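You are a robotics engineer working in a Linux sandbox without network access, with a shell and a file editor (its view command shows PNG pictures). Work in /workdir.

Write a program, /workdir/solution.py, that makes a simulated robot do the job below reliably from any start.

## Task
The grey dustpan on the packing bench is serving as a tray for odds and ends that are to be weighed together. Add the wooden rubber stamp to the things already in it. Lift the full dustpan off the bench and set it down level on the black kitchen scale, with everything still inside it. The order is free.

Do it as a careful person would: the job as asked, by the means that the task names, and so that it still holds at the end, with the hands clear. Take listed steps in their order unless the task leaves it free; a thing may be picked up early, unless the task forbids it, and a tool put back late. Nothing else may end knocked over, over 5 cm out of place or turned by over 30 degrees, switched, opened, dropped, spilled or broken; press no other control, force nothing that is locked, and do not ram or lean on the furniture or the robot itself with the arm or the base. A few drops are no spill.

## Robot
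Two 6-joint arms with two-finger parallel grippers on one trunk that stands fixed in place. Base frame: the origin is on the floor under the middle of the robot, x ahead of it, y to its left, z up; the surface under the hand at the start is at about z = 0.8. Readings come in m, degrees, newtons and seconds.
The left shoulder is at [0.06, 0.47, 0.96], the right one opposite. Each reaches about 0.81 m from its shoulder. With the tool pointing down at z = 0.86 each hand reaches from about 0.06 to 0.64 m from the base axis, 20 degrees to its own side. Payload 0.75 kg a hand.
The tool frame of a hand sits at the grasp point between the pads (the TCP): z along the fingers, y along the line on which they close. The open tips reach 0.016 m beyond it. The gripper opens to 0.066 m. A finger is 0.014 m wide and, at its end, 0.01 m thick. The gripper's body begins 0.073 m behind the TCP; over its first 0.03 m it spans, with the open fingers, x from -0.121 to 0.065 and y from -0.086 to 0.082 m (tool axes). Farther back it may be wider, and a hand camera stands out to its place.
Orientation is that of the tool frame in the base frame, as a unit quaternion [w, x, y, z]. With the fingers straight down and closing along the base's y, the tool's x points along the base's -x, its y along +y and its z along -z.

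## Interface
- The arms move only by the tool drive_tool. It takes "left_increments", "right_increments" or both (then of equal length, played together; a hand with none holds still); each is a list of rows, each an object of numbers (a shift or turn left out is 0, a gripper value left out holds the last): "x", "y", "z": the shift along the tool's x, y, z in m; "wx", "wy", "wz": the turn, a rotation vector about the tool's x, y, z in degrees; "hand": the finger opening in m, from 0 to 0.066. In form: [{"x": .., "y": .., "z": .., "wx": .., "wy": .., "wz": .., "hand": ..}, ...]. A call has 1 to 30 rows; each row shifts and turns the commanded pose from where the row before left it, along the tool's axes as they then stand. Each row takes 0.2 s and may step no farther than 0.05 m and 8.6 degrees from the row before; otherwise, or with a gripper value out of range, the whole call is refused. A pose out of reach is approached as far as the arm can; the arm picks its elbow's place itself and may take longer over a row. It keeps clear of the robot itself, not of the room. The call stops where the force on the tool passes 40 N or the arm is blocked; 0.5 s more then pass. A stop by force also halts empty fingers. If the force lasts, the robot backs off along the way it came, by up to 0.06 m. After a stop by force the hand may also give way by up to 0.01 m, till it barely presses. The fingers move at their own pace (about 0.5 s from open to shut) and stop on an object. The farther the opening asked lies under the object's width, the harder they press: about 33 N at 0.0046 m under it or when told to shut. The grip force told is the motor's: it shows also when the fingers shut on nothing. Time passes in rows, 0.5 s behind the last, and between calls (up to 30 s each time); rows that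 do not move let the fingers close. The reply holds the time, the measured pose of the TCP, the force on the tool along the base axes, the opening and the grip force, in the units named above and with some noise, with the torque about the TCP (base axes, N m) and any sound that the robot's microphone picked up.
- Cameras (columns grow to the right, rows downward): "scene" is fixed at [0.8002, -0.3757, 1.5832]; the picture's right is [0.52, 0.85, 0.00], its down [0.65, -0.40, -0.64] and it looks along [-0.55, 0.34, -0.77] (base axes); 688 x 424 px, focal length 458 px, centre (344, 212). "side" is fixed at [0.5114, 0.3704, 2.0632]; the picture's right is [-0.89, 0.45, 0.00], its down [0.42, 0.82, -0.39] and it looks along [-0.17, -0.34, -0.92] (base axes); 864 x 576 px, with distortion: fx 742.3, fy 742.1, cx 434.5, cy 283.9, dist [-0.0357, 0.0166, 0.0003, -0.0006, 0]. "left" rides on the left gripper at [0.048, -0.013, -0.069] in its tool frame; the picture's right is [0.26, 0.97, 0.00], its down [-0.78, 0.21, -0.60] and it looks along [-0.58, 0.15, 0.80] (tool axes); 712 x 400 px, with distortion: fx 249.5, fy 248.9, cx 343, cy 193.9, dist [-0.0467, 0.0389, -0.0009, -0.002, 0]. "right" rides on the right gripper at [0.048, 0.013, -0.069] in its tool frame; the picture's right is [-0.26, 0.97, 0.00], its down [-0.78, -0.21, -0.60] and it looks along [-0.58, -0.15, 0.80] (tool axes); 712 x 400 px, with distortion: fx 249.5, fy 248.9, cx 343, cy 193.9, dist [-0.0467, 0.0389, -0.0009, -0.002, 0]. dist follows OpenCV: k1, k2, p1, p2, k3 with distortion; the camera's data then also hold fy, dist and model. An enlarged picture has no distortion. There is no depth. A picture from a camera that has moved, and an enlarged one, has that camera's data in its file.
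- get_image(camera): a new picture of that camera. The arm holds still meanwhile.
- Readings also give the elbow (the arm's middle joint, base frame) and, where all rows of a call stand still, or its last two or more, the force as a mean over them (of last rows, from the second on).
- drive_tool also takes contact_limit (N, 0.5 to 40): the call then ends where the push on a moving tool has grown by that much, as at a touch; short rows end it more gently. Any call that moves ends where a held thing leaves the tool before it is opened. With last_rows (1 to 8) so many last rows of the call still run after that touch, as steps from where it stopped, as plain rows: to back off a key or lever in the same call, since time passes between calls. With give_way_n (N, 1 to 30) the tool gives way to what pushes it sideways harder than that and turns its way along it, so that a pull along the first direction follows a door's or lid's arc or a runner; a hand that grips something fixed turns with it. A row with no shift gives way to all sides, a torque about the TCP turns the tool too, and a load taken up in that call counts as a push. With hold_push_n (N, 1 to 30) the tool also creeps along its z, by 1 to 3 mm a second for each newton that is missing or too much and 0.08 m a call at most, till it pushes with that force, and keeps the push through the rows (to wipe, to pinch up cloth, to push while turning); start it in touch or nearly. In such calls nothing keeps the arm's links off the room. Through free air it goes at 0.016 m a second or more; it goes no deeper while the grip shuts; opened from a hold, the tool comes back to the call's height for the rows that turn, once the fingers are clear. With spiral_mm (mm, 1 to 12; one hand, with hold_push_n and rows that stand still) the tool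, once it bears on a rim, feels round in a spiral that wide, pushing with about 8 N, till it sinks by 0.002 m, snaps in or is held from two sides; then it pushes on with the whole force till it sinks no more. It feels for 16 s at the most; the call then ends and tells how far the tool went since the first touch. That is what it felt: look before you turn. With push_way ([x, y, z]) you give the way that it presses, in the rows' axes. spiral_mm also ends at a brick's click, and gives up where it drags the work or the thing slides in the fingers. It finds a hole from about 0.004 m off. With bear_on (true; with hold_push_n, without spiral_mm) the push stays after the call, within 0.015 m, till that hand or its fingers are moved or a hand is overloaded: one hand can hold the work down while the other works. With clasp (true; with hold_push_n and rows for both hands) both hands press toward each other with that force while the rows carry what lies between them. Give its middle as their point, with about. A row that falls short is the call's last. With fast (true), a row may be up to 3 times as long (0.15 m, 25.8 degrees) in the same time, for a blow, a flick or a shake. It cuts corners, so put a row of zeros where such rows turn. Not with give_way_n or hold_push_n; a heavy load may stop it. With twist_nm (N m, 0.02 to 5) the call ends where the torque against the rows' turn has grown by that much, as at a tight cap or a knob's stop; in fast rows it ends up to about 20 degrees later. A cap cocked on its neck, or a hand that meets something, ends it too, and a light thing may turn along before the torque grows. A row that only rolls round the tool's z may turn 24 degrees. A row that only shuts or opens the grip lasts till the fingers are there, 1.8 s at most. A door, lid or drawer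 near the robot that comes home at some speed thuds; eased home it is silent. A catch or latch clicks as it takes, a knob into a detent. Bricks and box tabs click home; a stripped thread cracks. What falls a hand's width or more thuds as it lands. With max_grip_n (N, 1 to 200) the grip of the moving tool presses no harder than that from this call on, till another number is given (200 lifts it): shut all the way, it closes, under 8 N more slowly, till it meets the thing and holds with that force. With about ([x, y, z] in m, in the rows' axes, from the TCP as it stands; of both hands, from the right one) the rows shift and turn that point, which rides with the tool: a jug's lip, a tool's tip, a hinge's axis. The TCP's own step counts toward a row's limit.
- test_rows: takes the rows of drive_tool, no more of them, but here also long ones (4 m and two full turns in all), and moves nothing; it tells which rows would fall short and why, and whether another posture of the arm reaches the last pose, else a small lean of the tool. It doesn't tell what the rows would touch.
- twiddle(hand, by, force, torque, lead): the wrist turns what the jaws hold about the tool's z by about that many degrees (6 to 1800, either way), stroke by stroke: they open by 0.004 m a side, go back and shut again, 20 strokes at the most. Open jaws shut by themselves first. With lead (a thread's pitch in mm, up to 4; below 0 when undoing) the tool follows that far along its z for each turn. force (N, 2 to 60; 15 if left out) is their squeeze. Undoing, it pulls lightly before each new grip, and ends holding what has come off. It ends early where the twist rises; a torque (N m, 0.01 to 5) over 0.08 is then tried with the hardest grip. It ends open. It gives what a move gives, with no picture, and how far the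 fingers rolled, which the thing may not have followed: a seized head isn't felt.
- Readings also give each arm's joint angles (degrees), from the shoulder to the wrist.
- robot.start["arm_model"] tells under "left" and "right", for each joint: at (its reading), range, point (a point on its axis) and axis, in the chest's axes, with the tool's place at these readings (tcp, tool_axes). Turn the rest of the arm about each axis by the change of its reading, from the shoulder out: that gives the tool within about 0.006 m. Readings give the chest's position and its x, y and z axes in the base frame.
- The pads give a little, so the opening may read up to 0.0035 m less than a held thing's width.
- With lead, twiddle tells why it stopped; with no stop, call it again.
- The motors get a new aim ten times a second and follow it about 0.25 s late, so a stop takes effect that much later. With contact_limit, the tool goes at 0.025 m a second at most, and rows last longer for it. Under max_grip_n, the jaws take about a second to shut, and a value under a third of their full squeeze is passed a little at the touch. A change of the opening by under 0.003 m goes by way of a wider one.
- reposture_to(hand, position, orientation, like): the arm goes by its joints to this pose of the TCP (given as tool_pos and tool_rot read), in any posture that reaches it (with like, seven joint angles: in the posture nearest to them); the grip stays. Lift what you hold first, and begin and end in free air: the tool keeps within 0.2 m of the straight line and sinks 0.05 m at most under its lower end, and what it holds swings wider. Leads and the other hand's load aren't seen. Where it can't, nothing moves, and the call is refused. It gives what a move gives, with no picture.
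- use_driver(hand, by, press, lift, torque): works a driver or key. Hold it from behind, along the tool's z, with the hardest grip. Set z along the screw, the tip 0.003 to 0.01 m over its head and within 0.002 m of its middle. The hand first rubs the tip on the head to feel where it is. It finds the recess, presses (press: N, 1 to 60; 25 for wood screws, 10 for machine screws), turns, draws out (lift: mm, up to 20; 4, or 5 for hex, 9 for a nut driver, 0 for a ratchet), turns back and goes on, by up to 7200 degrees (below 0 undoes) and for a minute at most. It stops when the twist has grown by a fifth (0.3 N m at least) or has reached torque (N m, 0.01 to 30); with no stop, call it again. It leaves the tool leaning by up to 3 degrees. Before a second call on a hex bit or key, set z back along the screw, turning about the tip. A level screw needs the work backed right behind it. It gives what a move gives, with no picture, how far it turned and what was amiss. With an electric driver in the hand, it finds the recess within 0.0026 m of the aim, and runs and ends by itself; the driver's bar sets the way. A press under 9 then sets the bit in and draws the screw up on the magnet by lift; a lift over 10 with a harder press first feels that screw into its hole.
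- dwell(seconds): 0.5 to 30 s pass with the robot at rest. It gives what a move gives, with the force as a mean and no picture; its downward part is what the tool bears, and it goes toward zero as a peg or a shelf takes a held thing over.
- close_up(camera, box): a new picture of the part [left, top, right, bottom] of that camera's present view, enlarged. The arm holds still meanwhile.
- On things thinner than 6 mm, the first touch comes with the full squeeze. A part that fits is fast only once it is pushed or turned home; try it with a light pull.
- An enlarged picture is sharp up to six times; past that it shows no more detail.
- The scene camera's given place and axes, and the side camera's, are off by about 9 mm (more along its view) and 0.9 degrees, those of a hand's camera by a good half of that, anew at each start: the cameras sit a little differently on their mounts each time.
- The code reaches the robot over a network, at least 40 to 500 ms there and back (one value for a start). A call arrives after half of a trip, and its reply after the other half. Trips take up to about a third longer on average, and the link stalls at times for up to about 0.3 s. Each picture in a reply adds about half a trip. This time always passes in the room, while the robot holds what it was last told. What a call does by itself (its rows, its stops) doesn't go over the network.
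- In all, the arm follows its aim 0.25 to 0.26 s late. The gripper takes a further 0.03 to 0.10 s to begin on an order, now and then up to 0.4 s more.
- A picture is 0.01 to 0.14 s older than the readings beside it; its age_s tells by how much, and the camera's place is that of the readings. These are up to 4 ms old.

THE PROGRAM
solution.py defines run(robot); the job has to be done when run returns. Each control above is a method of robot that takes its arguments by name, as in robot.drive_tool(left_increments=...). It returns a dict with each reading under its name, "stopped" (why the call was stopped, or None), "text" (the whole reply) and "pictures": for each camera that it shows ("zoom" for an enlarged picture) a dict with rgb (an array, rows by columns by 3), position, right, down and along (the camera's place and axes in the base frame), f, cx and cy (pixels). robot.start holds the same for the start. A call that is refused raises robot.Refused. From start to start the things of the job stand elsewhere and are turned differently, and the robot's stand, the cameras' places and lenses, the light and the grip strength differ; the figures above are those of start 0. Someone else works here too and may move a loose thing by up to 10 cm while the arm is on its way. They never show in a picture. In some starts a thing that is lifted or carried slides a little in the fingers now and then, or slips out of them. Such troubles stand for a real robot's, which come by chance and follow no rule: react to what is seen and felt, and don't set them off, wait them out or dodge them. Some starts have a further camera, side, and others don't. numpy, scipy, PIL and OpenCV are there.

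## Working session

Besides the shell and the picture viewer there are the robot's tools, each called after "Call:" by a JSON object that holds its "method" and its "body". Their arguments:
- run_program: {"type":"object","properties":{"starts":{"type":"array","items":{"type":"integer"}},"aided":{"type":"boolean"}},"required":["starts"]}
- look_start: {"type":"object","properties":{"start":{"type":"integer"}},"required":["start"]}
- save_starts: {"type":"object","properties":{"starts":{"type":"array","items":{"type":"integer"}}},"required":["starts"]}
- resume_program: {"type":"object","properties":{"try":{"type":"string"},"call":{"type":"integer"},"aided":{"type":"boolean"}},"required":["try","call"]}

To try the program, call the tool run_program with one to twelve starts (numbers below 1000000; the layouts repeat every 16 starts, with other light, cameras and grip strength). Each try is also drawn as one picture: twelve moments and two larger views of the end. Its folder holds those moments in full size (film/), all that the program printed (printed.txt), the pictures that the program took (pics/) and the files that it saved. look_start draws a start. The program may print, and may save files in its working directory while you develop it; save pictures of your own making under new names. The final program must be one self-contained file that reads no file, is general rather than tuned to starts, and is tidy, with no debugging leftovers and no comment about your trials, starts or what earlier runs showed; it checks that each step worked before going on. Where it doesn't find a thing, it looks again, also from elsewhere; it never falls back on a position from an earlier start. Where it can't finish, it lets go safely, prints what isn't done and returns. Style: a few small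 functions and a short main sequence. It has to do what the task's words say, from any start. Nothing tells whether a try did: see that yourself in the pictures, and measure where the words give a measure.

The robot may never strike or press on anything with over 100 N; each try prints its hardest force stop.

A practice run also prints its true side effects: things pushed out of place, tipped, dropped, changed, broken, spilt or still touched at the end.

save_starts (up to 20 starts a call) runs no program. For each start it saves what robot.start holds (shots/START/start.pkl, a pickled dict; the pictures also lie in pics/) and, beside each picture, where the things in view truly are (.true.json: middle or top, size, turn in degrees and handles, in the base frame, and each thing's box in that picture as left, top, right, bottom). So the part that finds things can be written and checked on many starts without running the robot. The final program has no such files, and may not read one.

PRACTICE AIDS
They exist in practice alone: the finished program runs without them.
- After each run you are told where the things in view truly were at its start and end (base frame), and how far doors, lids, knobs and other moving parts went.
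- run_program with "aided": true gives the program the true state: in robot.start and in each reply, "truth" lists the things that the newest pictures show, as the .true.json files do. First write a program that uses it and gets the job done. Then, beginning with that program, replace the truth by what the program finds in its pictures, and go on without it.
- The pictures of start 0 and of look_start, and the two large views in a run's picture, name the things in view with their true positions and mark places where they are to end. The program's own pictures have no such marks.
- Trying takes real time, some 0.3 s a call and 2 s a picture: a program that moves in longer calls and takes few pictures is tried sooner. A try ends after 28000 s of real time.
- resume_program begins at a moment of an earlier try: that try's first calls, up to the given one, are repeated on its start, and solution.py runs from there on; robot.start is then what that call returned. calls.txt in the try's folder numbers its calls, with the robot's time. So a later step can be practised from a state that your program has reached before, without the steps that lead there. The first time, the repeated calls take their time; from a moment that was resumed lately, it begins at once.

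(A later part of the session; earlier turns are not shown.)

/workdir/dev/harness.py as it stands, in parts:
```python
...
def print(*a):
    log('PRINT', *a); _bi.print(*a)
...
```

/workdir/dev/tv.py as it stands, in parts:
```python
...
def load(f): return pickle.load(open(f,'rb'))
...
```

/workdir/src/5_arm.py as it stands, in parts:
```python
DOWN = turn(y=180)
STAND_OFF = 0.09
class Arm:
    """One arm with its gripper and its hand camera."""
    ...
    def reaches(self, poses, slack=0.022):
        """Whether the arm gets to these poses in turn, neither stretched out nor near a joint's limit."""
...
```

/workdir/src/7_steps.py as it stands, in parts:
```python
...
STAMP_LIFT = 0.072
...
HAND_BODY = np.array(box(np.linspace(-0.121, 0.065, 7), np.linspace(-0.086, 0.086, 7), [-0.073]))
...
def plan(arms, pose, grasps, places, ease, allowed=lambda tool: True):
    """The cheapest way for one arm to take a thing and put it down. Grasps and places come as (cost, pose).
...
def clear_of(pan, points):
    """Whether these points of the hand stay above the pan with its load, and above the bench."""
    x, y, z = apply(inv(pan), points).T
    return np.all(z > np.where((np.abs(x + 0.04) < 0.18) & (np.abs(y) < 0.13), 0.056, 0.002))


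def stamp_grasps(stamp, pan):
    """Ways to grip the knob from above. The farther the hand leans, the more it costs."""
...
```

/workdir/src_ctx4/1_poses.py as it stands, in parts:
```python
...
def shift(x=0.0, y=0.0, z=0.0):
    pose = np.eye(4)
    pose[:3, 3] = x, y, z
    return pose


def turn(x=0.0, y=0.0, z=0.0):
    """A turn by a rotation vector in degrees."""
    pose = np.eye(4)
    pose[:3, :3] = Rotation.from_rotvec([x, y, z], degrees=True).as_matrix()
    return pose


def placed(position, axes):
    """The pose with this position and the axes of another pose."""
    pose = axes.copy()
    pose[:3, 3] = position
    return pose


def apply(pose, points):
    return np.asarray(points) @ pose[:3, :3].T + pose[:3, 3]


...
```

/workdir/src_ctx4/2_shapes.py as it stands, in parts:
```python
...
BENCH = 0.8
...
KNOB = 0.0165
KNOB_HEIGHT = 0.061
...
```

Call:
{"method": "run_program", "body": {"starts": [130,131,132,133,134,135], "aided": true}}

```text
start 130: the program ran to its end; ended at 377 s after 150 calls; force stops 0; side effects: stamp was dropped, not set down; picture: runs/017_start130/film.png
truly, at the start (base frame, m): rubber stamp middle [0.421, -0.145, 0.839], turned -156.0 degrees; dustpan top [0.45, 0.087, 0.805], turned 0.0 degrees; dustpan middle [0.412, 0.087, 0.832], turned 0.0 degrees; kitchen scale pan top [0.425, -0.332, 0.824], turned 0.0 degrees; empty tape core middle [0.45, 0.147, 0.828], turned -90.0 degrees; marker pen middle [0.475, 0.037, 0.813], turned -90.0 degrees; kitchen scale middle [0.425, -0.35, 0.812], turned 0.0 degrees; fragile label middle [0.598, -0.097, 0.801], turned -90.0 degrees; label backing sheet middle [0.635, -0.15, 0.8], turned -90.0 degrees; this way up label middle [0.598, -0.203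, 0.801], turned -90.0 degrees; heavy label middle [0.671, -0.097, 0.801], turned -90.0 degrees; sponge middle [0.62, 0.29, 0.816]; kitchen scale tare button middle [0.503, -0.456, 0.825], slid to -0.0 (shut 0.0, open 0.002); spare tape roll middle [0.755, 0.06, 0.824], turned -90.0 degrees
truly, at the end (base frame, m): rubber stamp middle [0.609, -0.145, 0.823], turned 13.0 degrees; dustpan top [0.45, 0.087, 0.805], turned 0.0 degrees; dustpan middle [0.412, 0.087, 0.832], turned 0.0 degrees; kitchen scale pan top [0.425, -0.332, 0.824], turned 0.0 degrees; kitchen scale middle [0.425, -0.35, 0.812], turned 0.0 degrees; kitchen scale tare button middle [0.503, -0.456, 0.825], slid to -0.0 (shut 0.0, open 0.002)
truly, parts that move: kitchen scale tare button slides from 0 (shut) to 2 (open) mm: -0 at the start, -0 to -0 on the way, -0 at the end; top desk pedestal drawer slides from 0 (shut) to 455 (open) mm: 0 at the start, 0 to 0 on the way, 0 at the end
Looking again, since the stamp slipped out of the fingers.
Looking again, since no arm reaches both the thing and its place.
Looking again, since no arm reaches both the thing and its place.
Looking again, since no arm reaches both the thing and its place.
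Looking again, since no arm reaches both the thing and its place.
Looking again, since no arm reaches both the thing and its place.
Looking again, since no arm reaches both the thing and its place.
Looking again, since no arm reaches both the thing and its place.
Looking again, since no arm reaches both the thing and its place.
Looking again, since no arm reaches both the thing and its place.
Looking again, since no arm reaches both the thing and its place.
Looking again, since no arm reaches both the thing and its place.
Looking again, since no arm reaches both the thing and its place.
Looking again, since no arm reaches both the thing and its place.
Looking again, since no arm reaches both the thing and its place.
Looking again, since no arm reaches both the thing and its place.
Looking again, since no arm reaches both the thing and its place.
Looking again, since no arm reaches both the thing and its place.
Looking again, since no arm reaches both the thing and its place.
Looking again, since no arm reaches both the thing and its place.
Looking again, since no arm reaches both the thing and its place.
Looking again, since no arm reaches both the thing and its place.
Looking again, since no arm reaches both the thing and its place.
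Looking again, since no arm reaches both the thing and its place.
Not done: the stamp is not in the dustpan, nor the dustpan weighed with it.

start 131: the program ran to its end; ended at 398 s after 153 calls; force stops 0; side effects: stamp was dropped, not set down; picture: runs/017_start131/film.png
truly, at the start (base frame, m): rubber stamp middle [0.468, -0.102, 0.839], turned 81.0 degrees; dustpan top [0.45, 0.137, 0.805], turned 0.0 degrees; dustpan middle [0.412, 0.137, 0.832], turned 0.0 degrees; kitchen scale pan top [0.425, -0.282, 0.824], turned 0.0 degrees; kitchen scale middle [0.425, -0.3, 0.812], turned 0.0 degrees; marker pen middle [0.475, 0.087, 0.813], turned -90.0 degrees; empty tape core middle [0.45, 0.198, 0.828], turned -90.0 degrees; kitchen scale tare button middle [0.503, -0.406, 0.825], slid to -0.0 (shut 0.0, open 0.002); this way up label middle [0.598, -0.153, 0.801], turned -90.0 degrees; packing slip middle [0.61, -0.312, 0.8]; fragile label middle [0.598, -0.047, 0.801], turned -90.0 degrees; label backing sheet middle [0.635, -0.1, 0.8], turned -90.0 degrees; checked label middle [0.671, -0.153, 0.801], turned -90.0 degrees; heavy label middle [0.671, -0.047, 0.801], turned -90.0 degrees; packing slip middle [0.61, -0.475, 0.8]; sponge middle [0.62, 0.34, 0.816]
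truly, at the end (base frame, m): rubber stamp middle [0.548, 0.023, 0.825], turned -121.0 degrees; dustpan top [0.45, 0.137, 0.805], turned 0.0 degrees; dustpan middle [0.412, 0.137, 0.832], turned 0.0 degrees; kitchen scale pan top [0.425, -0.282, 0.824], turned 0.0 degrees; kitchen scale middle [0.425, -0.3, 0.812], turned 0.0 degrees; kitchen scale tare button middle [0.503, -0.406, 0.825], slid to -0.0 (shut 0.0, open 0.002)
truly, parts that move: kitchen scale tare button slides from 0 (shut) to 2 (open) mm: -0 at the start, -0 to -0 on the way, -0 at the end; top desk pedestal drawer slides from 0 (shut) to 455 (open) mm: 0 at the start, 0 to 0 on the way, 0 at the end
Looking again, since the stamp slipped out of the fingers.
Looking again, since no arm reaches both the thing and its place.
Looking again, since no arm reaches both the thing and its place.
Looking again, since no arm reaches both the thing and its place.
Looking again, since no arm reaches both the thing and its place.
Looking again, since no arm reaches both the thing and its place.
Looking again, since no arm reaches both the thing and its place.
Looking again, since no arm reaches both the thing and its place.
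Looking again, since no arm reaches both the thing and its place.
Looking again, since no arm reaches both the thing and its place.
Looking again, since no arm reaches both the thing and its place.
Looking again, since no arm reaches both the thing and its place.
Looking again, since no arm reaches both the thing and its place.
Looking again, since no arm reaches both the thing and its place.
Looking again, since no arm reaches both the thing and its place.
Looking again, since no arm reaches both the thing and its place.
Looking again, since no arm reaches both the thing and its place.
Looking again, since no arm reaches both the thing and its place.
Looking again, since no arm reaches both the thing and its place.
Looking again, since no arm reaches both the thing and its place.
Looking again, since no arm reaches both the thing and its place.
Looking again, since no arm reaches both the thing and its place.
Looking again, since no arm reaches both the thing and its place.
Looking again, since no arm reaches both the thing and its place.
Not done: the stamp is not in the dustpan, nor the dustpan weighed with it.

start 132: the program ran to its end; ended at 405 s after 152 calls; force stops 0; side effects: stamp was dropped, not set down; picture: runs/017_start132/film.png
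truly, at the start (base frame, m): rubber stamp middle [0.442, 0.011, 0.839], turned -22.0 degrees; dustpan top [0.45, 0.187, 0.805], turned 0.0 degrees; dustpan middle [0.412, 0.187, 0.832], turned 0.0 degrees; kitchen scale pan top [0.425, -0.232, 0.824], turned 0.0 degrees; kitchen scale middle [0.425, -0.25, 0.812], turned 0.0 degrees; empty tape core middle [0.45, 0.248, 0.828], turned -90.0 degrees; marker pen middle [0.475, 0.137, 0.813], turned -90.0 degrees; this way up label middle [0.598, -0.103, 0.801], turned -90.0 degrees; kitchen scale tare button middle [0.503, -0.356, 0.825], slid to -0.0 (shut 0.0, open 0.002); fragile label middle [0.598, 0.003, 0.801], turned -90.0 degrees; label backing sheet middle [0.635, -0.05, 0.8], turned -90.0 degrees; packing slip middle [0.61, -0.262, 0.8]; checked label middle [0.671, -0.103, 0.801], turned -90.0 degrees; heavy label middle [0.671, 0.003, 0.801], turned -90.0 degrees
truly, at the end (base frame, m): rubber stamp middle [0.566, -0.027, 0.816], turned -99.0 degrees; dustpan top [0.45, 0.187, 0.805], turned 0.0 degrees; dustpan middle [0.412, 0.187, 0.832], turned 0.0 degrees; kitchen scale pan top [0.425, -0.232, 0.824], turned 0.0 degrees; kitchen scale tare button middle [0.503, -0.356, 0.825], slid to -0.0 (shut 0.0, open 0.002); kitchen scale middle [0.425, -0.25, 0.812], turned 0.0 degrees; empty tape core middle [0.45, 0.248, 0.828], turned -90.0 degrees
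truly, parts that move: kitchen scale tare button slides from 0 (shut) to 2 (open) mm: -0 at the start, -0 to -0 on the way, -0 at the end; top desk pedestal drawer slides from 0 (shut) to 455 (open) mm: 0 at the start, 0 to 0 on the way, 0 at the end
Looking again, since the stamp slipped out of the fingers.
Looking again, since no arm reaches both the thing and its place.
Looking again, since no arm reaches both the thing and its place.
Looking again, since no arm reaches both the thing and its place.
Looking again, since no arm reaches both the thing and its place.
Looking again, since no arm reaches both the thing and its place.
Looking again, since no arm reaches both the thing and its place.
Looking again, since no arm reaches both the thing and its place.
Looking again, since no arm reaches both the thing and its place.
Looking again, since no arm reaches both the thing and its place.
Looking again, since no arm reaches both the thing and its place.
Looking again, since no arm reaches both the thing and its place.
Looking again, since no arm reaches both the thing and its place.
Looking again, since no arm reaches both the thing and its place.
Looking again, since no arm reaches both the thing and its place.
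Looking again, since no arm reaches both the thing and its place.
Looking again, since no arm reaches both the thing and its place.
Looking again, since no arm reaches both the thing and its place.
Looking again, since no arm reaches both the thing and its place.
Looking again, since no arm reaches both the thing and its place.
Looking again, since no arm reaches both the thing and its place.
Looking again, since no arm reaches both the thing and its place.
Looking again, since no arm reaches both the thing and its place.
Looking again, since no arm reaches both the thing and its place.
Not done: the stamp is not in the dustpan, nor the dustpan weighed with it.

start 133: the program ran to its end; ended at 422 s after 151 calls; force stops 0; side effects: none; picture: runs/017_start133/film.png
truly, at the start (base frame, m): rubber stamp middle [0.454, 0.021, 0.839], turned -11.0 degrees; dustpan top [0.45, 0.187, 0.805], turned 0.0 degrees; dustpan middle [0.412, 0.187, 0.832], turned 0.0 degrees; kitchen scale pan top [0.425, -0.232, 0.824], turned 0.0 degrees; kitchen scale middle [0.425, -0.25, 0.812], turned 0.0 degrees; empty tape core middle [0.45, 0.248, 0.828], turned -90.0 degrees; marker pen middle [0.475, 0.137, 0.813], turned -90.0 degrees; kitchen scale tare button middle [0.503, -0.356, 0.825], slid to -0.0 (shut 0.0, open 0.002); this way up label middle [0.598, -0.103, 0.801], turned -90.0 degrees; fragile label middle [0.598, 0.003, 0.801], turned -90.0 degrees; packing slip middle [0.61, -0.262, 0.8]; label backing sheet middle [0.635, -0.05, 0.8], turned -90.0 degrees; checked label middle [0.671, -0.103, 0.801], turned -90.0 degrees
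truly, at the end (base frame, m): rubber stamp middle [0.512, -0.045, 0.816], turned 30.0 degrees; dustpan top [0.45, 0.187, 0.805], turned 0.0 degrees; dustpan middle [0.412, 0.187, 0.832], turned 0.0 degrees; kitchen scale pan top [0.425, -0.232, 0.824], turned 0.0 degrees; kitchen scale tare button middle [0.503, -0.356, 0.825], slid to -0.0 (shut 0.0, open 0.002); kitchen scale middle [0.425, -0.25, 0.812], turned 0.0 degrees; empty tape core middle [0.45, 0.248, 0.828], turned -90.0 degrees
truly, parts that move: kitchen scale tare button slides from 0 (shut) to 2 (open) mm: -0 at the start, -0 to -0 on the way, -0 at the end; top desk pedestal drawer slides from 0 (shut) to 455 (open) mm: 0 at the start, 0 to 0 on the way, 0 at the end
Looking again, since the stamp slipped out of the fingers.
Looking again, since no arm reaches both the thing and its place.
Looking again, since no arm reaches both the thing and its place.
Looking again, since no arm reaches both the thing and its place.
Looking again, since no arm reaches both the thing and its place.
Looking again, since no arm reaches both the thing and its place.
Looking again, since no arm reaches both the thing and its place.
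Looking again, since no arm reaches both the thing and its place.
Looking again, since no arm reaches both the thing and its place.
Looking again, since no arm reaches both the thing and its place.
Looking again, since no arm reaches both the thing and its place.
Looking again, since no arm reaches both the thing and its place.
Looking again, since no arm reaches both the thing and its place.
Looking again, since no arm reaches both the thing and its place.
Looking again, since no arm reaches both the thing and its place.
Looking again, since no arm reaches both the thing and its place.
Looking again, since no arm reaches both the thing and its place.
Looking again, since no arm reaches both the thing and its place.
Looking again, since no arm reaches both the thing and its place.
Looking again, since no arm reaches both the thing and its place.
Looking again, since no arm reaches both the thing and its place.
Looking again, since no arm reaches both the thing and its place.
Looking again, since no arm reaches both the thing and its place.
Looking again, since no arm reaches both the thing and its place.
Not done: the stamp is not in the dustpan, nor the dustpan weighed with it.

start 134: the program ran to its end; ended at 615 s after 247 calls; force stops 2, the hardest at 40 N; side effects: none; picture: runs/017_start134/film.png
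truly, at the start (base frame, m): rubber stamp middle [0.396, -0.109, 0.839], turned -75.0 degrees; dustpan top [0.4, 0.137, 0.805], turned 0.0 degrees; dustpan middle [0.362, 0.137, 0.832], turned 0.0 degrees; kitchen scale pan top [0.375, -0.282, 0.824], turned 0.0 degrees; kitchen scale middle [0.375, -0.3, 0.812], turned 0.0 degrees; empty tape core middle [0.4, 0.198, 0.828], turned -90.0 degrees; marker pen middle [0.425, 0.087, 0.813], turned -90.0 degrees; this way up label middle [0.548, -0.153, 0.801], turned -90.0 degrees; kitchen scale tare button middle [0.453, -0.406, 0.825], slid to -0.0 (shut 0.0, open 0.002); fragile label middle [0.548, -0.047, 0.801], turned -90.0 degrees; label backing sheet middle [0.585, -0.1, 0.8], turned -90.0 degrees; packing slip middle [0.56, -0.312, 0.8]; checked label middle [0.621, -0.153, 0.801], turned -90.0 degrees; heavy label middle [0.621, -0.047, 0.801], turned -90.0 degrees
truly, at the end (base frame, m): rubber stamp middle [0.368, -0.325, 0.85], turned 60.0 degrees; dustpan top [0.395, -0.247, 0.829], turned -7.0 degrees; dustpan middle [0.357, -0.243, 0.856], turned -7.0 degrees; kitchen scale pan top [0.389, -0.275, 0.824], turned -6.0 degrees; marker pen middle [0.408, -0.3, 0.836], turned -97.0 degrees; kitchen scale tare button middle [0.453, -0.407, 0.825], slid to -0.0 (shut 0.0, open 0.002); kitchen scale middle [0.387, -0.293, 0.812], turned -6.0 degrees; empty tape core middle [0.401, -0.188, 0.852], turned -97.0 degrees
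truly, parts that move: kitchen scale tare button slides from 0 (shut) to 2 (open) mm: -0 at the start, -0 to -0 on the way, -0 at the end; top desk pedestal drawer slides from 0 (shut) to 455 (open) mm: 0 at the start, 0 to 0 on the way, 0 at the end
Looking again, since the stamp slipped out of the fingers.
Looking again, since the right arm was stopped: stopped in row 2 (right hand): the force on the tool passed its limit at 40 N (the readings are from after the stop); the commanded pose is now the measured one.
Looking again, since the right arm was stopped: stopped in row 2 (right hand): the force on the tool passed its limit at 40 N (the readings are from after the stop); the commanded pose is now the measured one.
Done: the dustpan is on the scale, with the stamp and its other things in it.

start 135: the program ran to its end; ended at 431 s after 150 calls; force stops 0; side effects: none; picture: runs/017_start135/film.png
truly, at the start (base frame, m): rubber stamp middle [0.437, -0.103, 0.839], turned 53.0 degrees; dustpan top [0.4, 0.137, 0.805], turned 0.0 degrees; dustpan middle [0.362, 0.137, 0.832], turned 0.0 degrees; kitchen scale pan top [0.375, -0.282, 0.824], turned 0.0 degrees; empty tape core middle [0.4, 0.197, 0.828], turned -90.0 degrees; marker pen middle [0.425, 0.087, 0.813], turned -90.0 degrees; kitchen scale middle [0.375, -0.3, 0.812], turned 0.0 degrees; fragile label middle [0.548, -0.047, 0.801], turned -90.0 degrees; this way up label middle [0.548, -0.153, 0.801], turned -90.0 degrees; kitchen scale tare button middle [0.453, -0.406, 0.825], slid to -0.0 (shut 0.0, open 0.002); sponge middle [0.57, 0.34, 0.816]; label backing sheet middle [0.585, -0.1, 0.8], turned -90.0 degrees; heavy label middle [0.621, -0.047, 0.801],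 turned -90.0 degrees; packing slip middle [0.56, -0.312, 0.8]; checked label middle [0.621, -0.153, 0.801], turned -90.0 degrees; spare tape roll middle [0.705, 0.11, 0.824], turned -90.0 degrees
truly, at the end (base frame, m): rubber stamp middle [0.557, -0.032, 0.823], turned -159.0 degrees; dustpan top [0.4, 0.137, 0.805], turned 0.0 degrees; dustpan middle [0.362, 0.137, 0.832], turned 0.0 degrees; kitchen scale pan top [0.375, -0.282, 0.824], turned 0.0 degrees; kitchen scale tare button middle [0.453, -0.406, 0.825], slid to -0.0 (shut 0.0, open 0.002); kitchen scale middle [0.375, -0.3, 0.812], turned 0.0 degrees; empty tape core middle [0.4, 0.197, 0.828], turned -90.0 degrees
truly, parts that move: kitchen scale tare button slides from 0 (shut) to 2 (open) mm: -0 at the start, -0 to -0 on the way, -0 at the end
Looking again, since the stamp slipped out of the fingers.
Looking again, since no arm reaches both the thing and its place.
Looking again, since no arm reaches both the thing and its place.
Looking again, since no arm reaches both the thing and its place.
Looking again, since no arm reaches both the thing and its place.
Looking again, since no arm reaches both the thing and its place.
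Looking again, since no arm reaches both the thing and its place.
Looking again, since no arm reaches both the thing and its place.
Looking again, since no arm reaches both the thing and its place.
Looking again, since no arm reaches both the thing and its place.
Looking again, since no arm reaches both the thing and its place.
Looking again, since no arm reaches both the thing and its place.
Looking again, since no arm reaches both the thing and its place.
Looking again, since no arm reaches both the thing and its place.
Looking again, since no arm reaches both the thing and its place.
Looking again, since no arm reaches both the thing and its place.
Looking again, since no arm reaches both the thing and its place.
Looking again, since no arm reaches both the thing and its place.
Looking again, since no arm reaches both the thing and its place.
Looking again, since no arm reaches both the thing and its place.
Looking again, since no arm reaches both the thing and its place.
Looking again, since no arm reaches both the thing and its place.
Looking again, since no arm reaches both the thing and its place.
Looking again, since no arm reaches both the thing and its place.
Not done: the stamp is not in the dustpan, nor the dustpan weighed with it.
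```

```bash
cd /workdir && python3 dev/sm.py 017 q; grep -v "fit other" runs/017_start134/log.txt | grep -n -E "plan|FAULT|PRINT|STOPPED|grip|touch|fit stamp" | cut -c1-210 | sed -n 8,75p
```

```text
017_start130 [150  68.5] R pan0.81 scale0.83 stamp0.51 stampH0.67  tilt 0
017_start131 [153  71.0] R pan0.77 scale0.83 stamp0.66 stampH0.60  tilt 0
017_start132 [152  76.7] L pan0.74 scale0.82 stamp0.66 stampH0.68  tilt 0
017_start133 [151  76.8] L pan0.75 scale0.81 stamp0.44 stampH0.67  tilt 0
017_start134 [247 609.2] RRRRLR pan0.64 scale0.83 stamp0.15 stampH0.00 panH0.62 side tilt 1 ('135', 23) its 135 MOVED scale@71:[8 7 0] stamp@72:[8 2 0] stamp@109:[11  3  0]
017_start135 [150  79.6] R pan0.72 scale0.77 stamp0.56 stampH0.64  tilt 0
20:[ 20  56.2] right grip 0.066 moved=[0.2 0.4 0.  0.  0.  0. ] w=0.0658 g=0.1 F=[-4.7, -5.2, 3.4]
22:[ 22  59.2] right grip 0 moved=[ 1.1  1.5  0.6  0.3 -0.2 -0.2] w=0.0299 g=24.9 F=[-7.7, -7.7, 3.5]
23:[ 23  59.2]   fit stamp scene q=0.39 (404 -88 834 | 0.4 3.5 105.1) d[ 2  2 -2  1  1  1] 0.9s TRUE yaw -75.0 tilt 0 z[0.8, 0.878] h[0.396, -0.108, 0.861]
24:[ 23  59.2]   fit stamp scene q=0.39 (403 -90 837 | -0.5 3.8 104.5) d[1 0 0 0 1 0] 0.5s TRUE yaw -75.0 tilt 0 z[0.8, 0.878] h[0.396, -0.108, 0.861]
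26:[ 26  66.6] FAULT drop 0
27:[ 28  69.8] PRINT Looking again, since the stamp slipped out of the fingers.
28:[ 29  71.0] right grip 0.025 moved=[ 0.   0.  -0.1  0.   0.   0. ] w=0.0250 g=0.0 F=[3.0, 2.0, 0.3]
34:[ 35  77.6]   fit stamp scene q=0.55 (412 -128 824 | -74.1 71.7 66.3) 7.5s TRUE yaw -18.0 tilt 85 z[0.799, 0.876] h[0.407, -0.198, 0.84]
35:[ 36  77.6]   fit stamp scene q=0.25 (421 -90 778 | -76.5 85.6 58.7) d[  4  -1 -14   1   1  -6] 1.2s TRUE yaw -18.0 tilt 85 z[0.799, 0.876] h[0.407, -0.198, 0.84]
36:[ 36  77.6]   fit stamp scene q=0.23 (415 -88 792 | -82.0 83.0 61.1) d[-1  1  0  0  0 -1] 0.5s TRUE yaw -18.0 tilt 85 z[0.799, 0.876] h[0.407, -0.198, 0.84]
37:[ 36  77.6]   fit stamp scene q=0.52 (438 251 807 | -71.6 83.0 56.8) 5.1s TRUE yaw -18.0 tilt 85 z[0.799, 0.876] h[0.407, -0.198, 0.84]
38:[ 37  77.6]   fit stamp scene q=0.35 (441 261 796 | -75.0 86.5 54.0) d[  0 -18   4   0  -1   0] 0.8s TRUE yaw -18.0 tilt 85 z[0.799, 0.876] h[0.407, -0.198, 0.84]
39:[ 37  77.6]   fit stamp scene q=0.30 (439 269 791 | -77.5 85.9 57.4) d[ -2 -10  -1   0   0   3] 0.3s TRUE yaw -18.0 tilt 85 z[0.799, 0.876] h[0.407, -0.198, 0.84]
40:[ 37  77.6]   fit stamp scene q=0.45 (377 199 835 | -82.2 76.5 59.8) 3.8s TRUE yaw -18.0 tilt 85 z[0.799, 0.876] h[0.407, -0.198, 0.84]
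41:[ 38  77.6]   fit stamp side q=0.62 (400 -199 829 | 86.2 -0.7 -4.8) 8.5s TRUE yaw -18.0 tilt 85 z[0.799, 0.876] h[0.407, -0.198, 0.84]
42:[ 39  77.6]   fit stamp side q=0.48 (400 -196 833 | 92.1 -8.4 -10.6) d[ 3  6 16  3  1 -8] 1.0s TRUE yaw -18.0 tilt 85 z[0.799, 0.876] h[0.407, -0.198, 0.84]
43:[ 39  77.6]   fit stamp side q=0.47 (609 -51 851 | 1.4 3.4 90.4) 5.5s TRUE yaw -18.0 tilt 85 z[0.799, 0.876] h[0.407, -0.198, 0.84]
44:[ 40 120.2] right grip 0.066 moved=[ 1.   0.3 -1.7 -0.2  0.3 -0.1] w=0.0650 g=0.1 F=[0.1, 0.8, 2.8]
46:[ 42 122.4]   fit stamp right q=0.00 None 0.2s TRUE yaw -18.0 tilt 85 z[0.799, 0.876] h[0.407, -0.198, 0.84]
48:[ 44 127.1] left grip 0.066 moved=[-2.   1.1 -0.1 -0.2 -0.4  0.4] w=0.0662 g=0.0 F=[0.4, -0.2, 0.7]
50:[ 46 129.3]   fit stamp left q=0.28 (469 217 815 | 77.0 25.9 27.6) 3.2s TRUE yaw -18.0 tilt 85 z[0.799, 0.876] h[0.407, -0.198, 0.84]
52:[ 48 137.1] right grip 0.066 moved=[-0.1 -0.9 -1.   0.  -0.1 -0.1] w=0.0650 g=0.0 F=[2.9, 2.4, 4.1]
54:[ 50 140.6]   fit stamp right q=0.62 (406 -198 858 | 79.8 48.9 -52.7) 10.4s TRUE yaw -18.0 tilt 85 z[0.799, 0.876] h[0.407, -0.198, 0.84]
56:[ 52 156.0] plan right tool (427 -217 823 | 22.1 -24.3 82.6) -> (382 70 827 | 18.2 -26.2 68.1) place (382 70 820 | 96.7 67.4 -74.2) 0.1s
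57:[ 53 157.7] right grip 0.066 moved=[-0.1 -0.9  0.   0.2 -0.1 -0.4] w=0.0650 g=0.1 F=[5.0, 3.6, 8.6]
59:[ 57 165.7]   fit stamp right q=0.62 (406 -191 835 | 81.7 43.9 -57.8) d[-22  26  19 -20 -23  -6] 1.1s TRUE yaw -18.0 tilt 85 z[0.799, 0.876] h[0.407, -0.198, 0.84]
61:[ 61 173.4]   fit stamp right q=0.62 (407 -198 839 | 76.2 40.3 -58.0) d[ 2 -6  4 -6 -1  1] 1.0s TRUE yaw -18.0 tilt 85 z[0.799, 0.876] h[0.407, -0.198, 0.84]
63:[ 64 178.2]   fit stamp right q=0.63 (408 -198 838 | 77.0 40.5 -58.7) d[ 1  0 -1  1  0 -1] 1.0s TRUE yaw -18.0 tilt 85 z[0.799, 0.876] h[0.407, -0.198, 0.84]
64:[ 65 181.4] right grip 0.066 moved=[ 0.2  0.4 -0.1  0.   0.   0. ] w=0.0650 g=0.0 F=[-6.3, -7.6, 1.6]
65:[ 67 184.1] STOPPED stopped in row 2 (right hand): the force on the tool passed its limit at 40 N (the readings are from after the stop); the commanded pose is now the measured one
66:[ 67 184.1] PRINT Looking again, since the right arm was stopped: stopped in row 2 (right hand): the force on the tool passed its limit at 40 N (the readings are from after the stop); the commanded pose is n
72:[ 72 190.0]   fit stamp scene q=0.65 (423 -169 801 | 83.4 60.5 -50.1) 5.9s TRUE yaw -13.0 tilt 85 z[0.799, 0.876] h[0.415, -0.196, 0.84]
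73:[ 73 190.0]   fit stamp scene q=0.37 (423 -164 798 | 80.7 74.7 -66.6) d[-1 -5  6 -1 -1 -2] 0.9s TRUE yaw -13.0 tilt 85 z[0.799, 0.876] h[0.415, -0.196, 0.84]
74:[ 73 190.0]   fit stamp scene q=0.37 (424 -158 793 | 79.5 77.3 -65.4) d[-1  0  1  0  0  0] 0.4s TRUE yaw -13.0 tilt 85 z[0.799, 0.876] h[0.415, -0.196, 0.84]
75:[ 73 190.0]   fit stamp scene q=0.52 (438 251 807 | -72.0 83.6 56.8) 4.6s TRUE yaw -13.0 tilt 85 z[0.799, 0.876] h[0.415, -0.196, 0.84]
76:[ 74 190.0]   fit stamp scene q=0.31 (439 273 788 | -77.7 86.2 57.0) d[-1 -6 -4  0  0  3] 0.7s TRUE yaw -13.0 tilt 85 z[0.799, 0.876] h[0.415, -0.196, 0.84]
77:[ 74 190.0]   fit stamp scene q=0.30 (439 269 792 | -77.5 85.8 57.3) d[-2 -9  0  0  0  3] 0.4s TRUE yaw -13.0 tilt 85 z[0.799, 0.876] h[0.415, -0.196, 0.84]
78:[ 74 190.0]   fit stamp scene q=0.46 (378 230 816 | -82.3 77.4 60.5) 3.0s TRUE yaw -13.0 tilt 85 z[0.799, 0.876] h[0.415, -0.196, 0.84]
79:[ 75 190.0]   fit stamp side q=0.57 (408 -197 831 | 86.2 1.5 2.8) 6.4s TRUE yaw -13.0 tilt 85 z[0.799, 0.876] h[0.415, -0.196, 0.84]
80:[ 76 190.0]   fit stamp side q=0.50 (408 -193 836 | 92.7 -3.6 -6.0) d[ 4  7 19  3  2 -9] 0.9s TRUE yaw -13.0 tilt 85 z[0.799, 0.876] h[0.415, -0.196, 0.84]
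81:[ 76 190.0]   fit stamp side q=0.47 (609 -51 851 | 1.4 3.5 90.7) 5.6s TRUE yaw -13.0 tilt 85 z[0.799, 0.876] h[0.415, -0.196, 0.84]
82:[ 77 226.3] right grip 0.066 moved=[-1.7 -0.7  4.1  0.3 -0.6 -0.4] w=0.0655 g=0.1 F=[2.2, -0.8, 1.0]
84:[ 79 228.7]   fit stamp right q=0.00 None 0.2s TRUE yaw -13.0 tilt 85 z[0.799, 0.876] h[0.415, -0.196, 0.84]
86:[ 81 233.3] left grip 0.066 moved=[-0.9  0.8 -1.9 -0.  -0.4  0.1] w=0.0662 g=0.0 F=[-0.4, 0.6, 0.1]
88:[ 83 235.5]   fit stamp left q=0.25 (470 214 810 | 86.1 20.4 21.9) 3.2s TRUE yaw -13.0 tilt 85 z[0.799, 0.876] h[0.415, -0.196, 0.84]
90:[ 86 244.3] right grip 0.066 moved=[-0.8 -1.4 -0.8  0.1 -0.1 -0.4] w=0.0655 g=0.1 F=[4.4, 1.9, 4.0]
92:[ 88 247.8]   fit stamp right q=0.62 (413 -197 857 | 76.9 50.9 -49.4) 10.5s TRUE yaw -13.0 tilt 85 z[0.799, 0.876] h[0.415, -0.196, 0.84]
94:[ 90 263.4] plan right tool (436 -216 823 | 23.3 -23.7 86.8) -> (384 68 827 | 19.4 -25.7 72.2) place (384 68 820 | 93.3 70.3 -71.6) 0.1s
95:[ 91 265.0] right grip 0.066 moved=[-0.3 -1.2 -0.4  0.2 -0.1 -0.3] w=0.0655 g=0.1 F=[5.3, 2.9, 9.9]
97:[ 95 272.9]   fit stamp right q=0.63 (413 -190 836 | 78.2 48.7 -54.7) d[-23  26  20 -18 -23  -4] 1.1s TRUE yaw -13.0 tilt 85 z[0.799, 0.876] h[0.415, -0.196, 0.84]
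99:[ 98 280.0]   fit stamp right q=0.62 (414 -195 839 | 72.8 45.2 -55.1) d[ 2 -5  3 -6 -1  1] 1.1s TRUE yaw -13.0 tilt 85 z[0.799, 0.876] h[0.415, -0.196, 0.84]
101:[101 284.7]   fit stamp right q=0.63 (415 -196 838 | 73.1 46.1 -56.0) d[1 0 0 1 1 0] 1.1s TRUE yaw -13.0 tilt 85 z[0.799, 0.876] h[0.415, -0.196, 0.84]
102:[102 288.0] right grip 0.066 moved=[ 0.6  0.8 -0.5  0.   0.   0. ] w=0.0655 g=0.1 F=[-7.1, -7.6, 3.2]
103:[104 290.7] STOPPED stopped in row 2 (right hand): the force on the tool passed its limit at 40 N (the readings are from after the stop); the commanded pose is now the measured one
104:[104 290.7] PRINT Looking again, since the right arm was stopped: stopped in row 2 (right hand): the force on the tool passed its limit at 40 N (the readings are from after the stop); the commanded pose is 
110:[109 296.9]   fit stamp scene q=0.73 (435 -162 797 | 76.4 65.5 -74.5) 6.7s TRUE yaw -99.0 tilt 81 z[0.8, 0.873] h[0.426, -0.193, 0.84]
111:[110 296.9]   fit stamp scene q=0.69 (437 -145 782 | 78.7 67.8 -74.1) d[  1  11 -10  -8   1   0] 0.8s TRUE yaw -99.0 tilt 81 z[0.8, 0.873] h[0.426, -0.193, 0.84]
112:[110 296.9]   fit stamp scene q=0.57 (435 -156 794 | 84.9 73.2 -69.3) d[ 0 -1  2  0  0  0] 0.4s TRUE yaw -99.0 tilt 81 z[0.8, 0.873] h[0.426, -0.193, 0.84]
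113:[111 296.9] plan right tool (431 -182 823 | 21.2 -24.8 79.1) -> (378 72 827 | 17.3 -26.6 64.5) place (378 72 820 | 99.6 64.8 -76.4) 0.2s
114:[112 311.3] right grip 0.066 moved=[-0.8 -0.8  2.7  0.2 -0.5 -0.3] w=0.0655 g=0.1 F=[3.0, 0.9, 0.2]
116:[116 318.9]   fit stamp right q=0.70 (426 -185 832 | 70.4 62.1 -77.8) d[ -5  -3  16 -20   3   1] 1.6s TRUE yaw -99.0 tilt 81 z[0.8, 0.873] h[0.426, -0.193, 0.84]
118:[119 325.5]   fit stamp right q=0.65 (426 -191 835 | 68.6 58.5 -79.3) d[ 0 -6  4 -4 -1 -1] 1.5s TRUE yaw -99.0 tilt 81 z[0.8, 0.873] h[0.426, -0.193, 0.84]
120:[121 329.8]   fit stamp right q=0.66 (426 -192 837 | 68.0 58.0 -80.1) d[-1  0  1 -1  0  0] 1.6s TRUE yaw -99.0 tilt 81 z[0.8, 0.873] h[0.426, -0.193, 0.84]
121:[122 333.9] right grip 0.066 moved=[ 0.5  0.5 -0.2 -0.  -0.2 -0. ] w=0.0655 g=0.1 F=[-6.0, -5.9, 2.6]
123:[125 338.1] right grip 0 moved=[-0.1  0.4 -0.8 -0.1 -0.1 -0.5] w=0.0301 g=24.5 F=[-4.4, -4.2, 3.1]
124:[126 338.1]   fit stamp scene q=0.43 (432 -183 819 | 82.3 72.1 -69.5) d[ -3 -28  28  -2   0   1] 1.2s TRUE yaw -99.0 tilt 81 z[0.8, 0.873] h[0.427, -0.193, 0.84]
125:[126 338.1]   fit stamp scene q=0.42 (436 -155 793 | 84.7 73.1 -69.1) d[1 0 1 0 0 0] 0.4s TRUE yaw -99.0 tilt 81 z[0.8, 0.873] h[0.427, -0.193, 0.84]
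130:[137 353.3]   fit stamp scene q=0.36 (386 134 868 | 95.4 65.9 -83.1) d[ 6 18  0  1  5  0] 1.1s TRUE yaw -108.0 tilt 82 z[0.89, 0.962] h[0.377, 0.041, 0.929]
```

View /workdir/runs/017_start134/film.png

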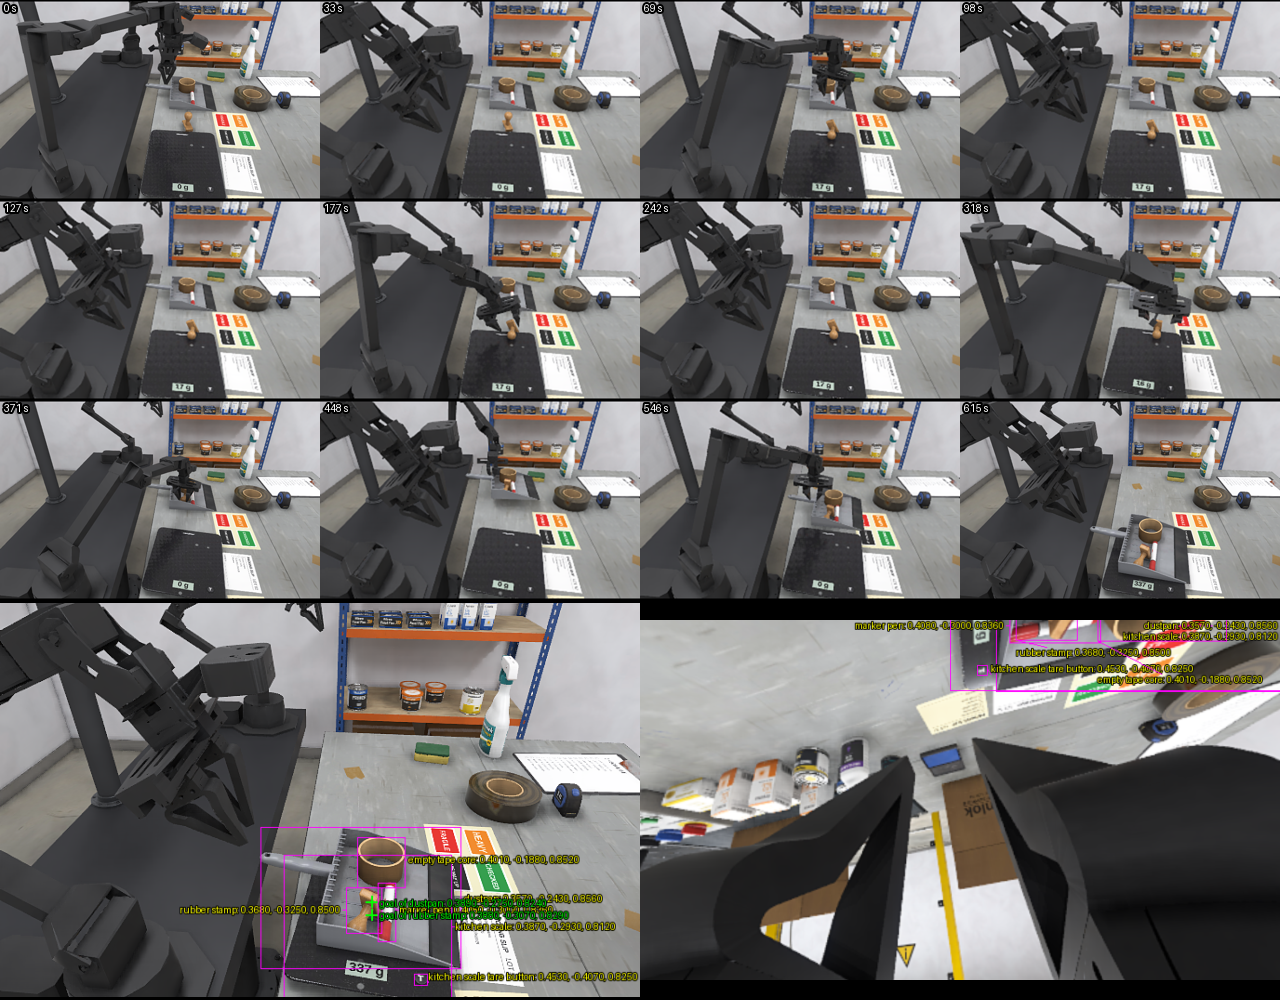

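```bash
cd /workdir && cat dev/lib.py; cat dev/t17.py; python3 - <<'E'
import json,glob
import numpy as np
for s in range(16):
    t=json.load(open(glob.glob(f'/workdir/shots/{s}/pics/*scene*.true.json')[0]))
    t=t if isinstance(t,list) else t.get('things',t)
    print(s,[(x['name'][:8],x.get('centre',x.get('top')),x.get('yaw')) for x in t if x['name'] in('rubber stamp','dustpan')])
E
```

```text
import pickle,glob,sys,json,time,os
for f in sorted(glob.glob('/workdir/src/*.py')): exec(compile(open(f).read(),f,'exec'))
exec('\n'.join(l for l in open('/workdir/dev/tv.py').read().split('\n') if not l.startswith("for f in ('geom'")))
exec(open('/workdir/dev/lib.py').read())
np.set_printoptions(precision=3,suppress=True)
for n in range(16):
    class R: start=load(f'/workdir/shots/{n}/start.pkl')
    arms=[Arm(R,'right'),Arm(R,'left')]
    T={t['name']:t for c in ('side','scene') for t in json.load(open(glob.glob(f'/workdir/shots/{n}/pics/*{c}.true.json')[0]))} if 0 else None
    P=shot_truth(n) if 0 else None
    T={}
    for f in glob.glob(f'/workdir/shots/{n}/**/*.true.json',recursive=True):
        j=json.load(open(f)); j=j if isinstance(j,list) else j.get('things',j)
        for t in j: T.setdefault(t['name'],{}).update(t) if t['name']!='dustpan' or 'top' in t else None
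    st=T['rubber stamp']; pan=shift(*T['dustpan']['top'][:2],BENCH); stamp=shift(*st['handles'][0])@turn(z=st['yaw'])
    places=[(0.02*abs(a)+(0 if abs((st['yaw']+a)%180-90)<8 else 20),pan@shift(-0.012,-0.025,0.065)@turn(z=st['yaw']+a)) for a in range(-180,180,15) if abs((st['yaw']+a)%180-90)<25]
    t=time.time()
    arm,g,pl=plan(arms,stamp,stamp_grasps(stamp,pan),places,0.07,lambda tool: clear_of(pan, apply(tool, HAND_BODY)))
    sc=pan@shift(-0.025,-0.437)
    a2,g2,p2=plan(arms,pan,pan_grasps(),pan_places(pan,sc),0.1)
    out=f'{a2.side[0]} lean {tilt(g2@DOWN):.0f} {a2.slack(pan@g2):.3f} {a2.slack(p2@g2):.3f}'
    if p2[2,3]<0.81:
        a3,g3,p3=plan(arms,p2,pan_grasps(),pan_places(p2,sc),0.1); out+=f' y{(p2-sc)[1,3]:.2f} -> {a3.side[0]} lean {tilt(g3@DOWN):.0f} {a3.slack(p2@g3):.3f}'
    print(n,pan[:2,3],stamp[:2,3],arm.side[0],'lean %.0f slack %.3f %.3f'%(tilt(stamp@g@DOWN),arm.slack(stamp@g),arm.slack(pl@g)),'| pan',out,'%.1fs'%(time.time()-t))
0 [('rubber s', [0.363, -0.114, 0.839], -146.0), ('dustpan', [0.4, 0.137, 0.805], 0.0), ('dustpan', [0.362, 0.137, 0.832], 0.0)]
1 [('rubber s', [0.459, -0.114, 0.839], 12.0), ('dustpan', [0.4, 0.137, 0.805], 0.0), ('dustpan', [0.362, 0.137, 0.832], 0.0)]
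2 [('rubber s', [0.421, -0.145, 0.839], -156.0), ('dustpan', [0.45, 0.087, 0.805], 0.0), ('dustpan', [0.412, 0.087, 0.832], 0.0)]
3 [('rubber s', [0.468, -0.102, 0.839], 81.0), ('dustpan', [0.45, 0.137, 0.805], 0.0), ('dustpan', [0.412, 0.137, 0.832], 0.0)]
4 [('rubber s', [0.442, 0.011, 0.839], -22.0), ('dustpan', [0.45, 0.187, 0.805], 0.0), ('dustpan', [0.412, 0.187, 0.832], 0.0)]
5 [('rubber s', [0.454, 0.021, 0.839], -12.0), ('dustpan', [0.45, 0.187, 0.805], 0.0), ('dustpan', [0.412, 0.187, 0.832], 0.0)]
6 [('rubber s', [0.396, -0.109, 0.839], -75.0), ('dustpan', [0.4, 0.137, 0.805], 0.0), ('dustpan', [0.362, 0.137, 0.832], 0.0)]
7 [('rubber s', [0.437, -0.103, 0.839], 53.0), ('dustpan', [0.4, 0.137, 0.805], 0.0), ('dustpan', [0.362, 0.137, 0.832], 0.0)]
8 [('rubber s', [0.476, -0.095, 0.839], -12.0), ('dustpan', [0.4, 0.137, 0.805], 0.0), ('dustpan', [0.362, 0.137, 0.832], 0.0)]
9 [('rubber s', [0.459, -0.071, 0.839], -13.0), ('dustpan', [0.45, 0.137, 0.805], 0.0), ('dustpan', [0.412, 0.137, 0.832], 0.0)]
10 [('rubber s', [0.472, -0.15, 0.839], 140.0), ('dustpan', [0.4, 0.087, 0.805], 0.0), ('dustpan', [0.362, 0.087, 0.832], 0.0)]
11 [('rubber s', [0.368, -0.072, 0.839], 10.0), ('dustpan', [0.4, 0.187, 0.805], 0.0), ('dustpan', [0.362, 0.187, 0.832], 0.0)]
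12 [('rubber s', [0.481, -0.05, 0.839], -86.0), ('dustpan', [0.4, 0.137, 0.805], 0.0), ('dustpan', [0.362, 0.137, 0.832], 0.0)]
13 [('rubber s', [0.468, -0.076, 0.839], 114.0), ('dustpan', [0.4, 0.137, 0.805], 0.0), ('dustpan', [0.362, 0.137, 0.832], 0.0)]
14 [('rubber s', [0.427, -0.045, 0.839], -162.0), ('dustpan', [0.4, 0.137, 0.805], 0.0), ('dustpan', [0.362, 0.137, 0.832], 0.0)]
15 [('rubber s', [0.428, -0.045, 0.839], -38.0), ('dustpan', [0.4, 0.187, 0.805], 0.0), ('dustpan', [0.362, 0.187, 0.832], 0.0)]
```

```bash
cd /workdir && cat > dev/t20.py <<'E'
exec(open('/workdir/dev/lib.py').read())
class R: start=load('/workdir/shots/0/start.pkl')
arms=[Arm(R,'right'),Arm(R,'left')]
print('length',arms[0].length,'wrist',arms[0].wrist,'limits',arms[0].chain.limits.tolist())
for z in (0.823,0.861):
  for p in (30,40,45,50,55,60,70):
    a=arms[0]; best=0
    for r in np.arange(0.5,0.85,0.005):
        t=shift(0.06+r*np.cos(0.7),-0.47+r*np.sin(0.7),z)@turn(z=40)@turn(y=-p)@DOWN
        if a.reaches([t@shift(z=-STAND_OFF),t,shift(z=STAMP_LIFT)@t]): best=r
    print(z,p,round(best,3),'body low',round(apply(t,HAND_BODY)[:,2].min()-0.8,3),end=' | ')
  print()
for px,py in ((0.45,0.187),(0.4,0.137),(0.45,0.087)):
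    pan=shift(px,py,BENCH)
    print('pan',px,py)
    for x in np.arange(0.62,0.27,-0.04):
        row=''
        for y in np.arange(py-0.16,py-0.37,-0.04):
            cell=''
            for kind in ('up',0,90,180,270):
                stamp=shift(x,y,BENCH+KNOB_HEIGHT) if kind=='up' else shift(x,y,BENCH+KNOB)@turn(z=kind+20)@turn(x=90)
                places=[(0.02*abs(a),placed(apply(pan,[-0.012,-0.025,stamp[2,3]-BENCH+0.004]),turn(z=a)@stamp)) for a in range(-180,180,15)]
                try: cell+=plan(arms,stamp,stamp_grasps(stamp,pan),places,0.07,lambda tool: clear_of(pan, apply(tool, HAND_BODY)))[0].side[0]
                except Setback: cell+='.'
            row+=' '+cell
        print(f'{x:.2f}',row)
E
time python3 dev/t20.py
```

```text
length 0.6058444071621985 wrist [-0.0001  0.0001 -0.1998] limits [[-175.0, 175.0], [-104.0, 70.0], [2.0, 178.0], [-175.0, 175.0], [-105.0, 126.0], [-175.0, 175.0]]
0.823 30 0.67 body low 0.054 | 0.823 40 0.705 body low 0.037 | 0.823 45 0.715 body low 0.029 | 0.823 50 0.72 body low 0.02 | 0.823 55 0.725 body low 0.012 | 0.823 60 0.73 body low 0.003 | 0.823 70 0.725 body low -0.013 | 
0.861 30 0.66 body low 0.092 | 0.861 40 0.695 body low 0.075 | 0.861 45 0.71 body low 0.067 | 0.861 50 0.725 body low 0.058 | 0.861 55 0.74 body low 0.05 | 0.861 60 0.745 body low 0.041 | 0.861 70 0.745 body low 0.025 | 
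pan 0.45 0.187
0.62  ..... ..... ..... ..... ..... .....
0.58  l.... l.... ..... ..... ..... .....
0.54  l.... l.... l.... ..... ..... .....
0.50  l.... l.... l.... ..... ..... .....
0.46  l.... ll.l. l.... l.... ..... .....
0.42  l.... ll.l. ll.l. ll.l. l.... .....
0.38  l.... lllll ll.l. ll.l. l.... .....
0.34  l.... lllll ll.l. ll.l. ll.l. l....
0.30  ll.l. lllll ll.l. ll.l. ll.l. l....
pan 0.4 0.137
0.62  ..... r.... r.r.r r.r.r r.r.r r.r.r
0.58  r.... r.r.r r.r.r r.r.r r.r.r r.r.r
0.54  r.... r.r.r r.r.r rrrrr rrrrr rrrrr
0.50  l.... rrrrr rrrrr rrrrr rrrrr rrrrr
0.46  lr.r. rrrrr rrrrr rrrrr rrrrr rrrrr
0.42  lr.r. lrrrr rrrrr rrrrr rrrrr rrrrr
0.38  lr.r. llrlr lrrrr rrrrr rrrrr rrrrr
0.34  lr.r. llrlr llrlr rrrrr rrrrr rrrrr
0.30  lr.r. llrlr llrlr llrlr rrrrr rrrrr
pan 0.45 0.087
0.62  r.... r.r.r r.r.r r.r.r r.r.r r.r.r
0.58  r.... r.r.r r.r.r r.r.r r.r.r r.r.r
0.54  r.... r.r.r rrrrr rrrrr rrrrr rrrrr
0.50  rr.r. rrrrr rrrrr rrrrr rrrrr rrrrr
0.46  rr.r. rrrrr rrrrr rrrrr rrrrr rrrrr
0.42  lr.r. rrrrr rrrrr rrrrr rrrrr rrrrr
0.38  lr.r. rrrrr rrrrr rrrrr rrrrr rrrrr
0.34  lr.r. lrrrr rrrrr rrrrr rrrrr rrrrr
0.30  lr.r. lrrrr rrrrr rrrrr rrrrr rrrrr
real	5m41.092s
user	5m35.714s
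sys	0m0.225s
```

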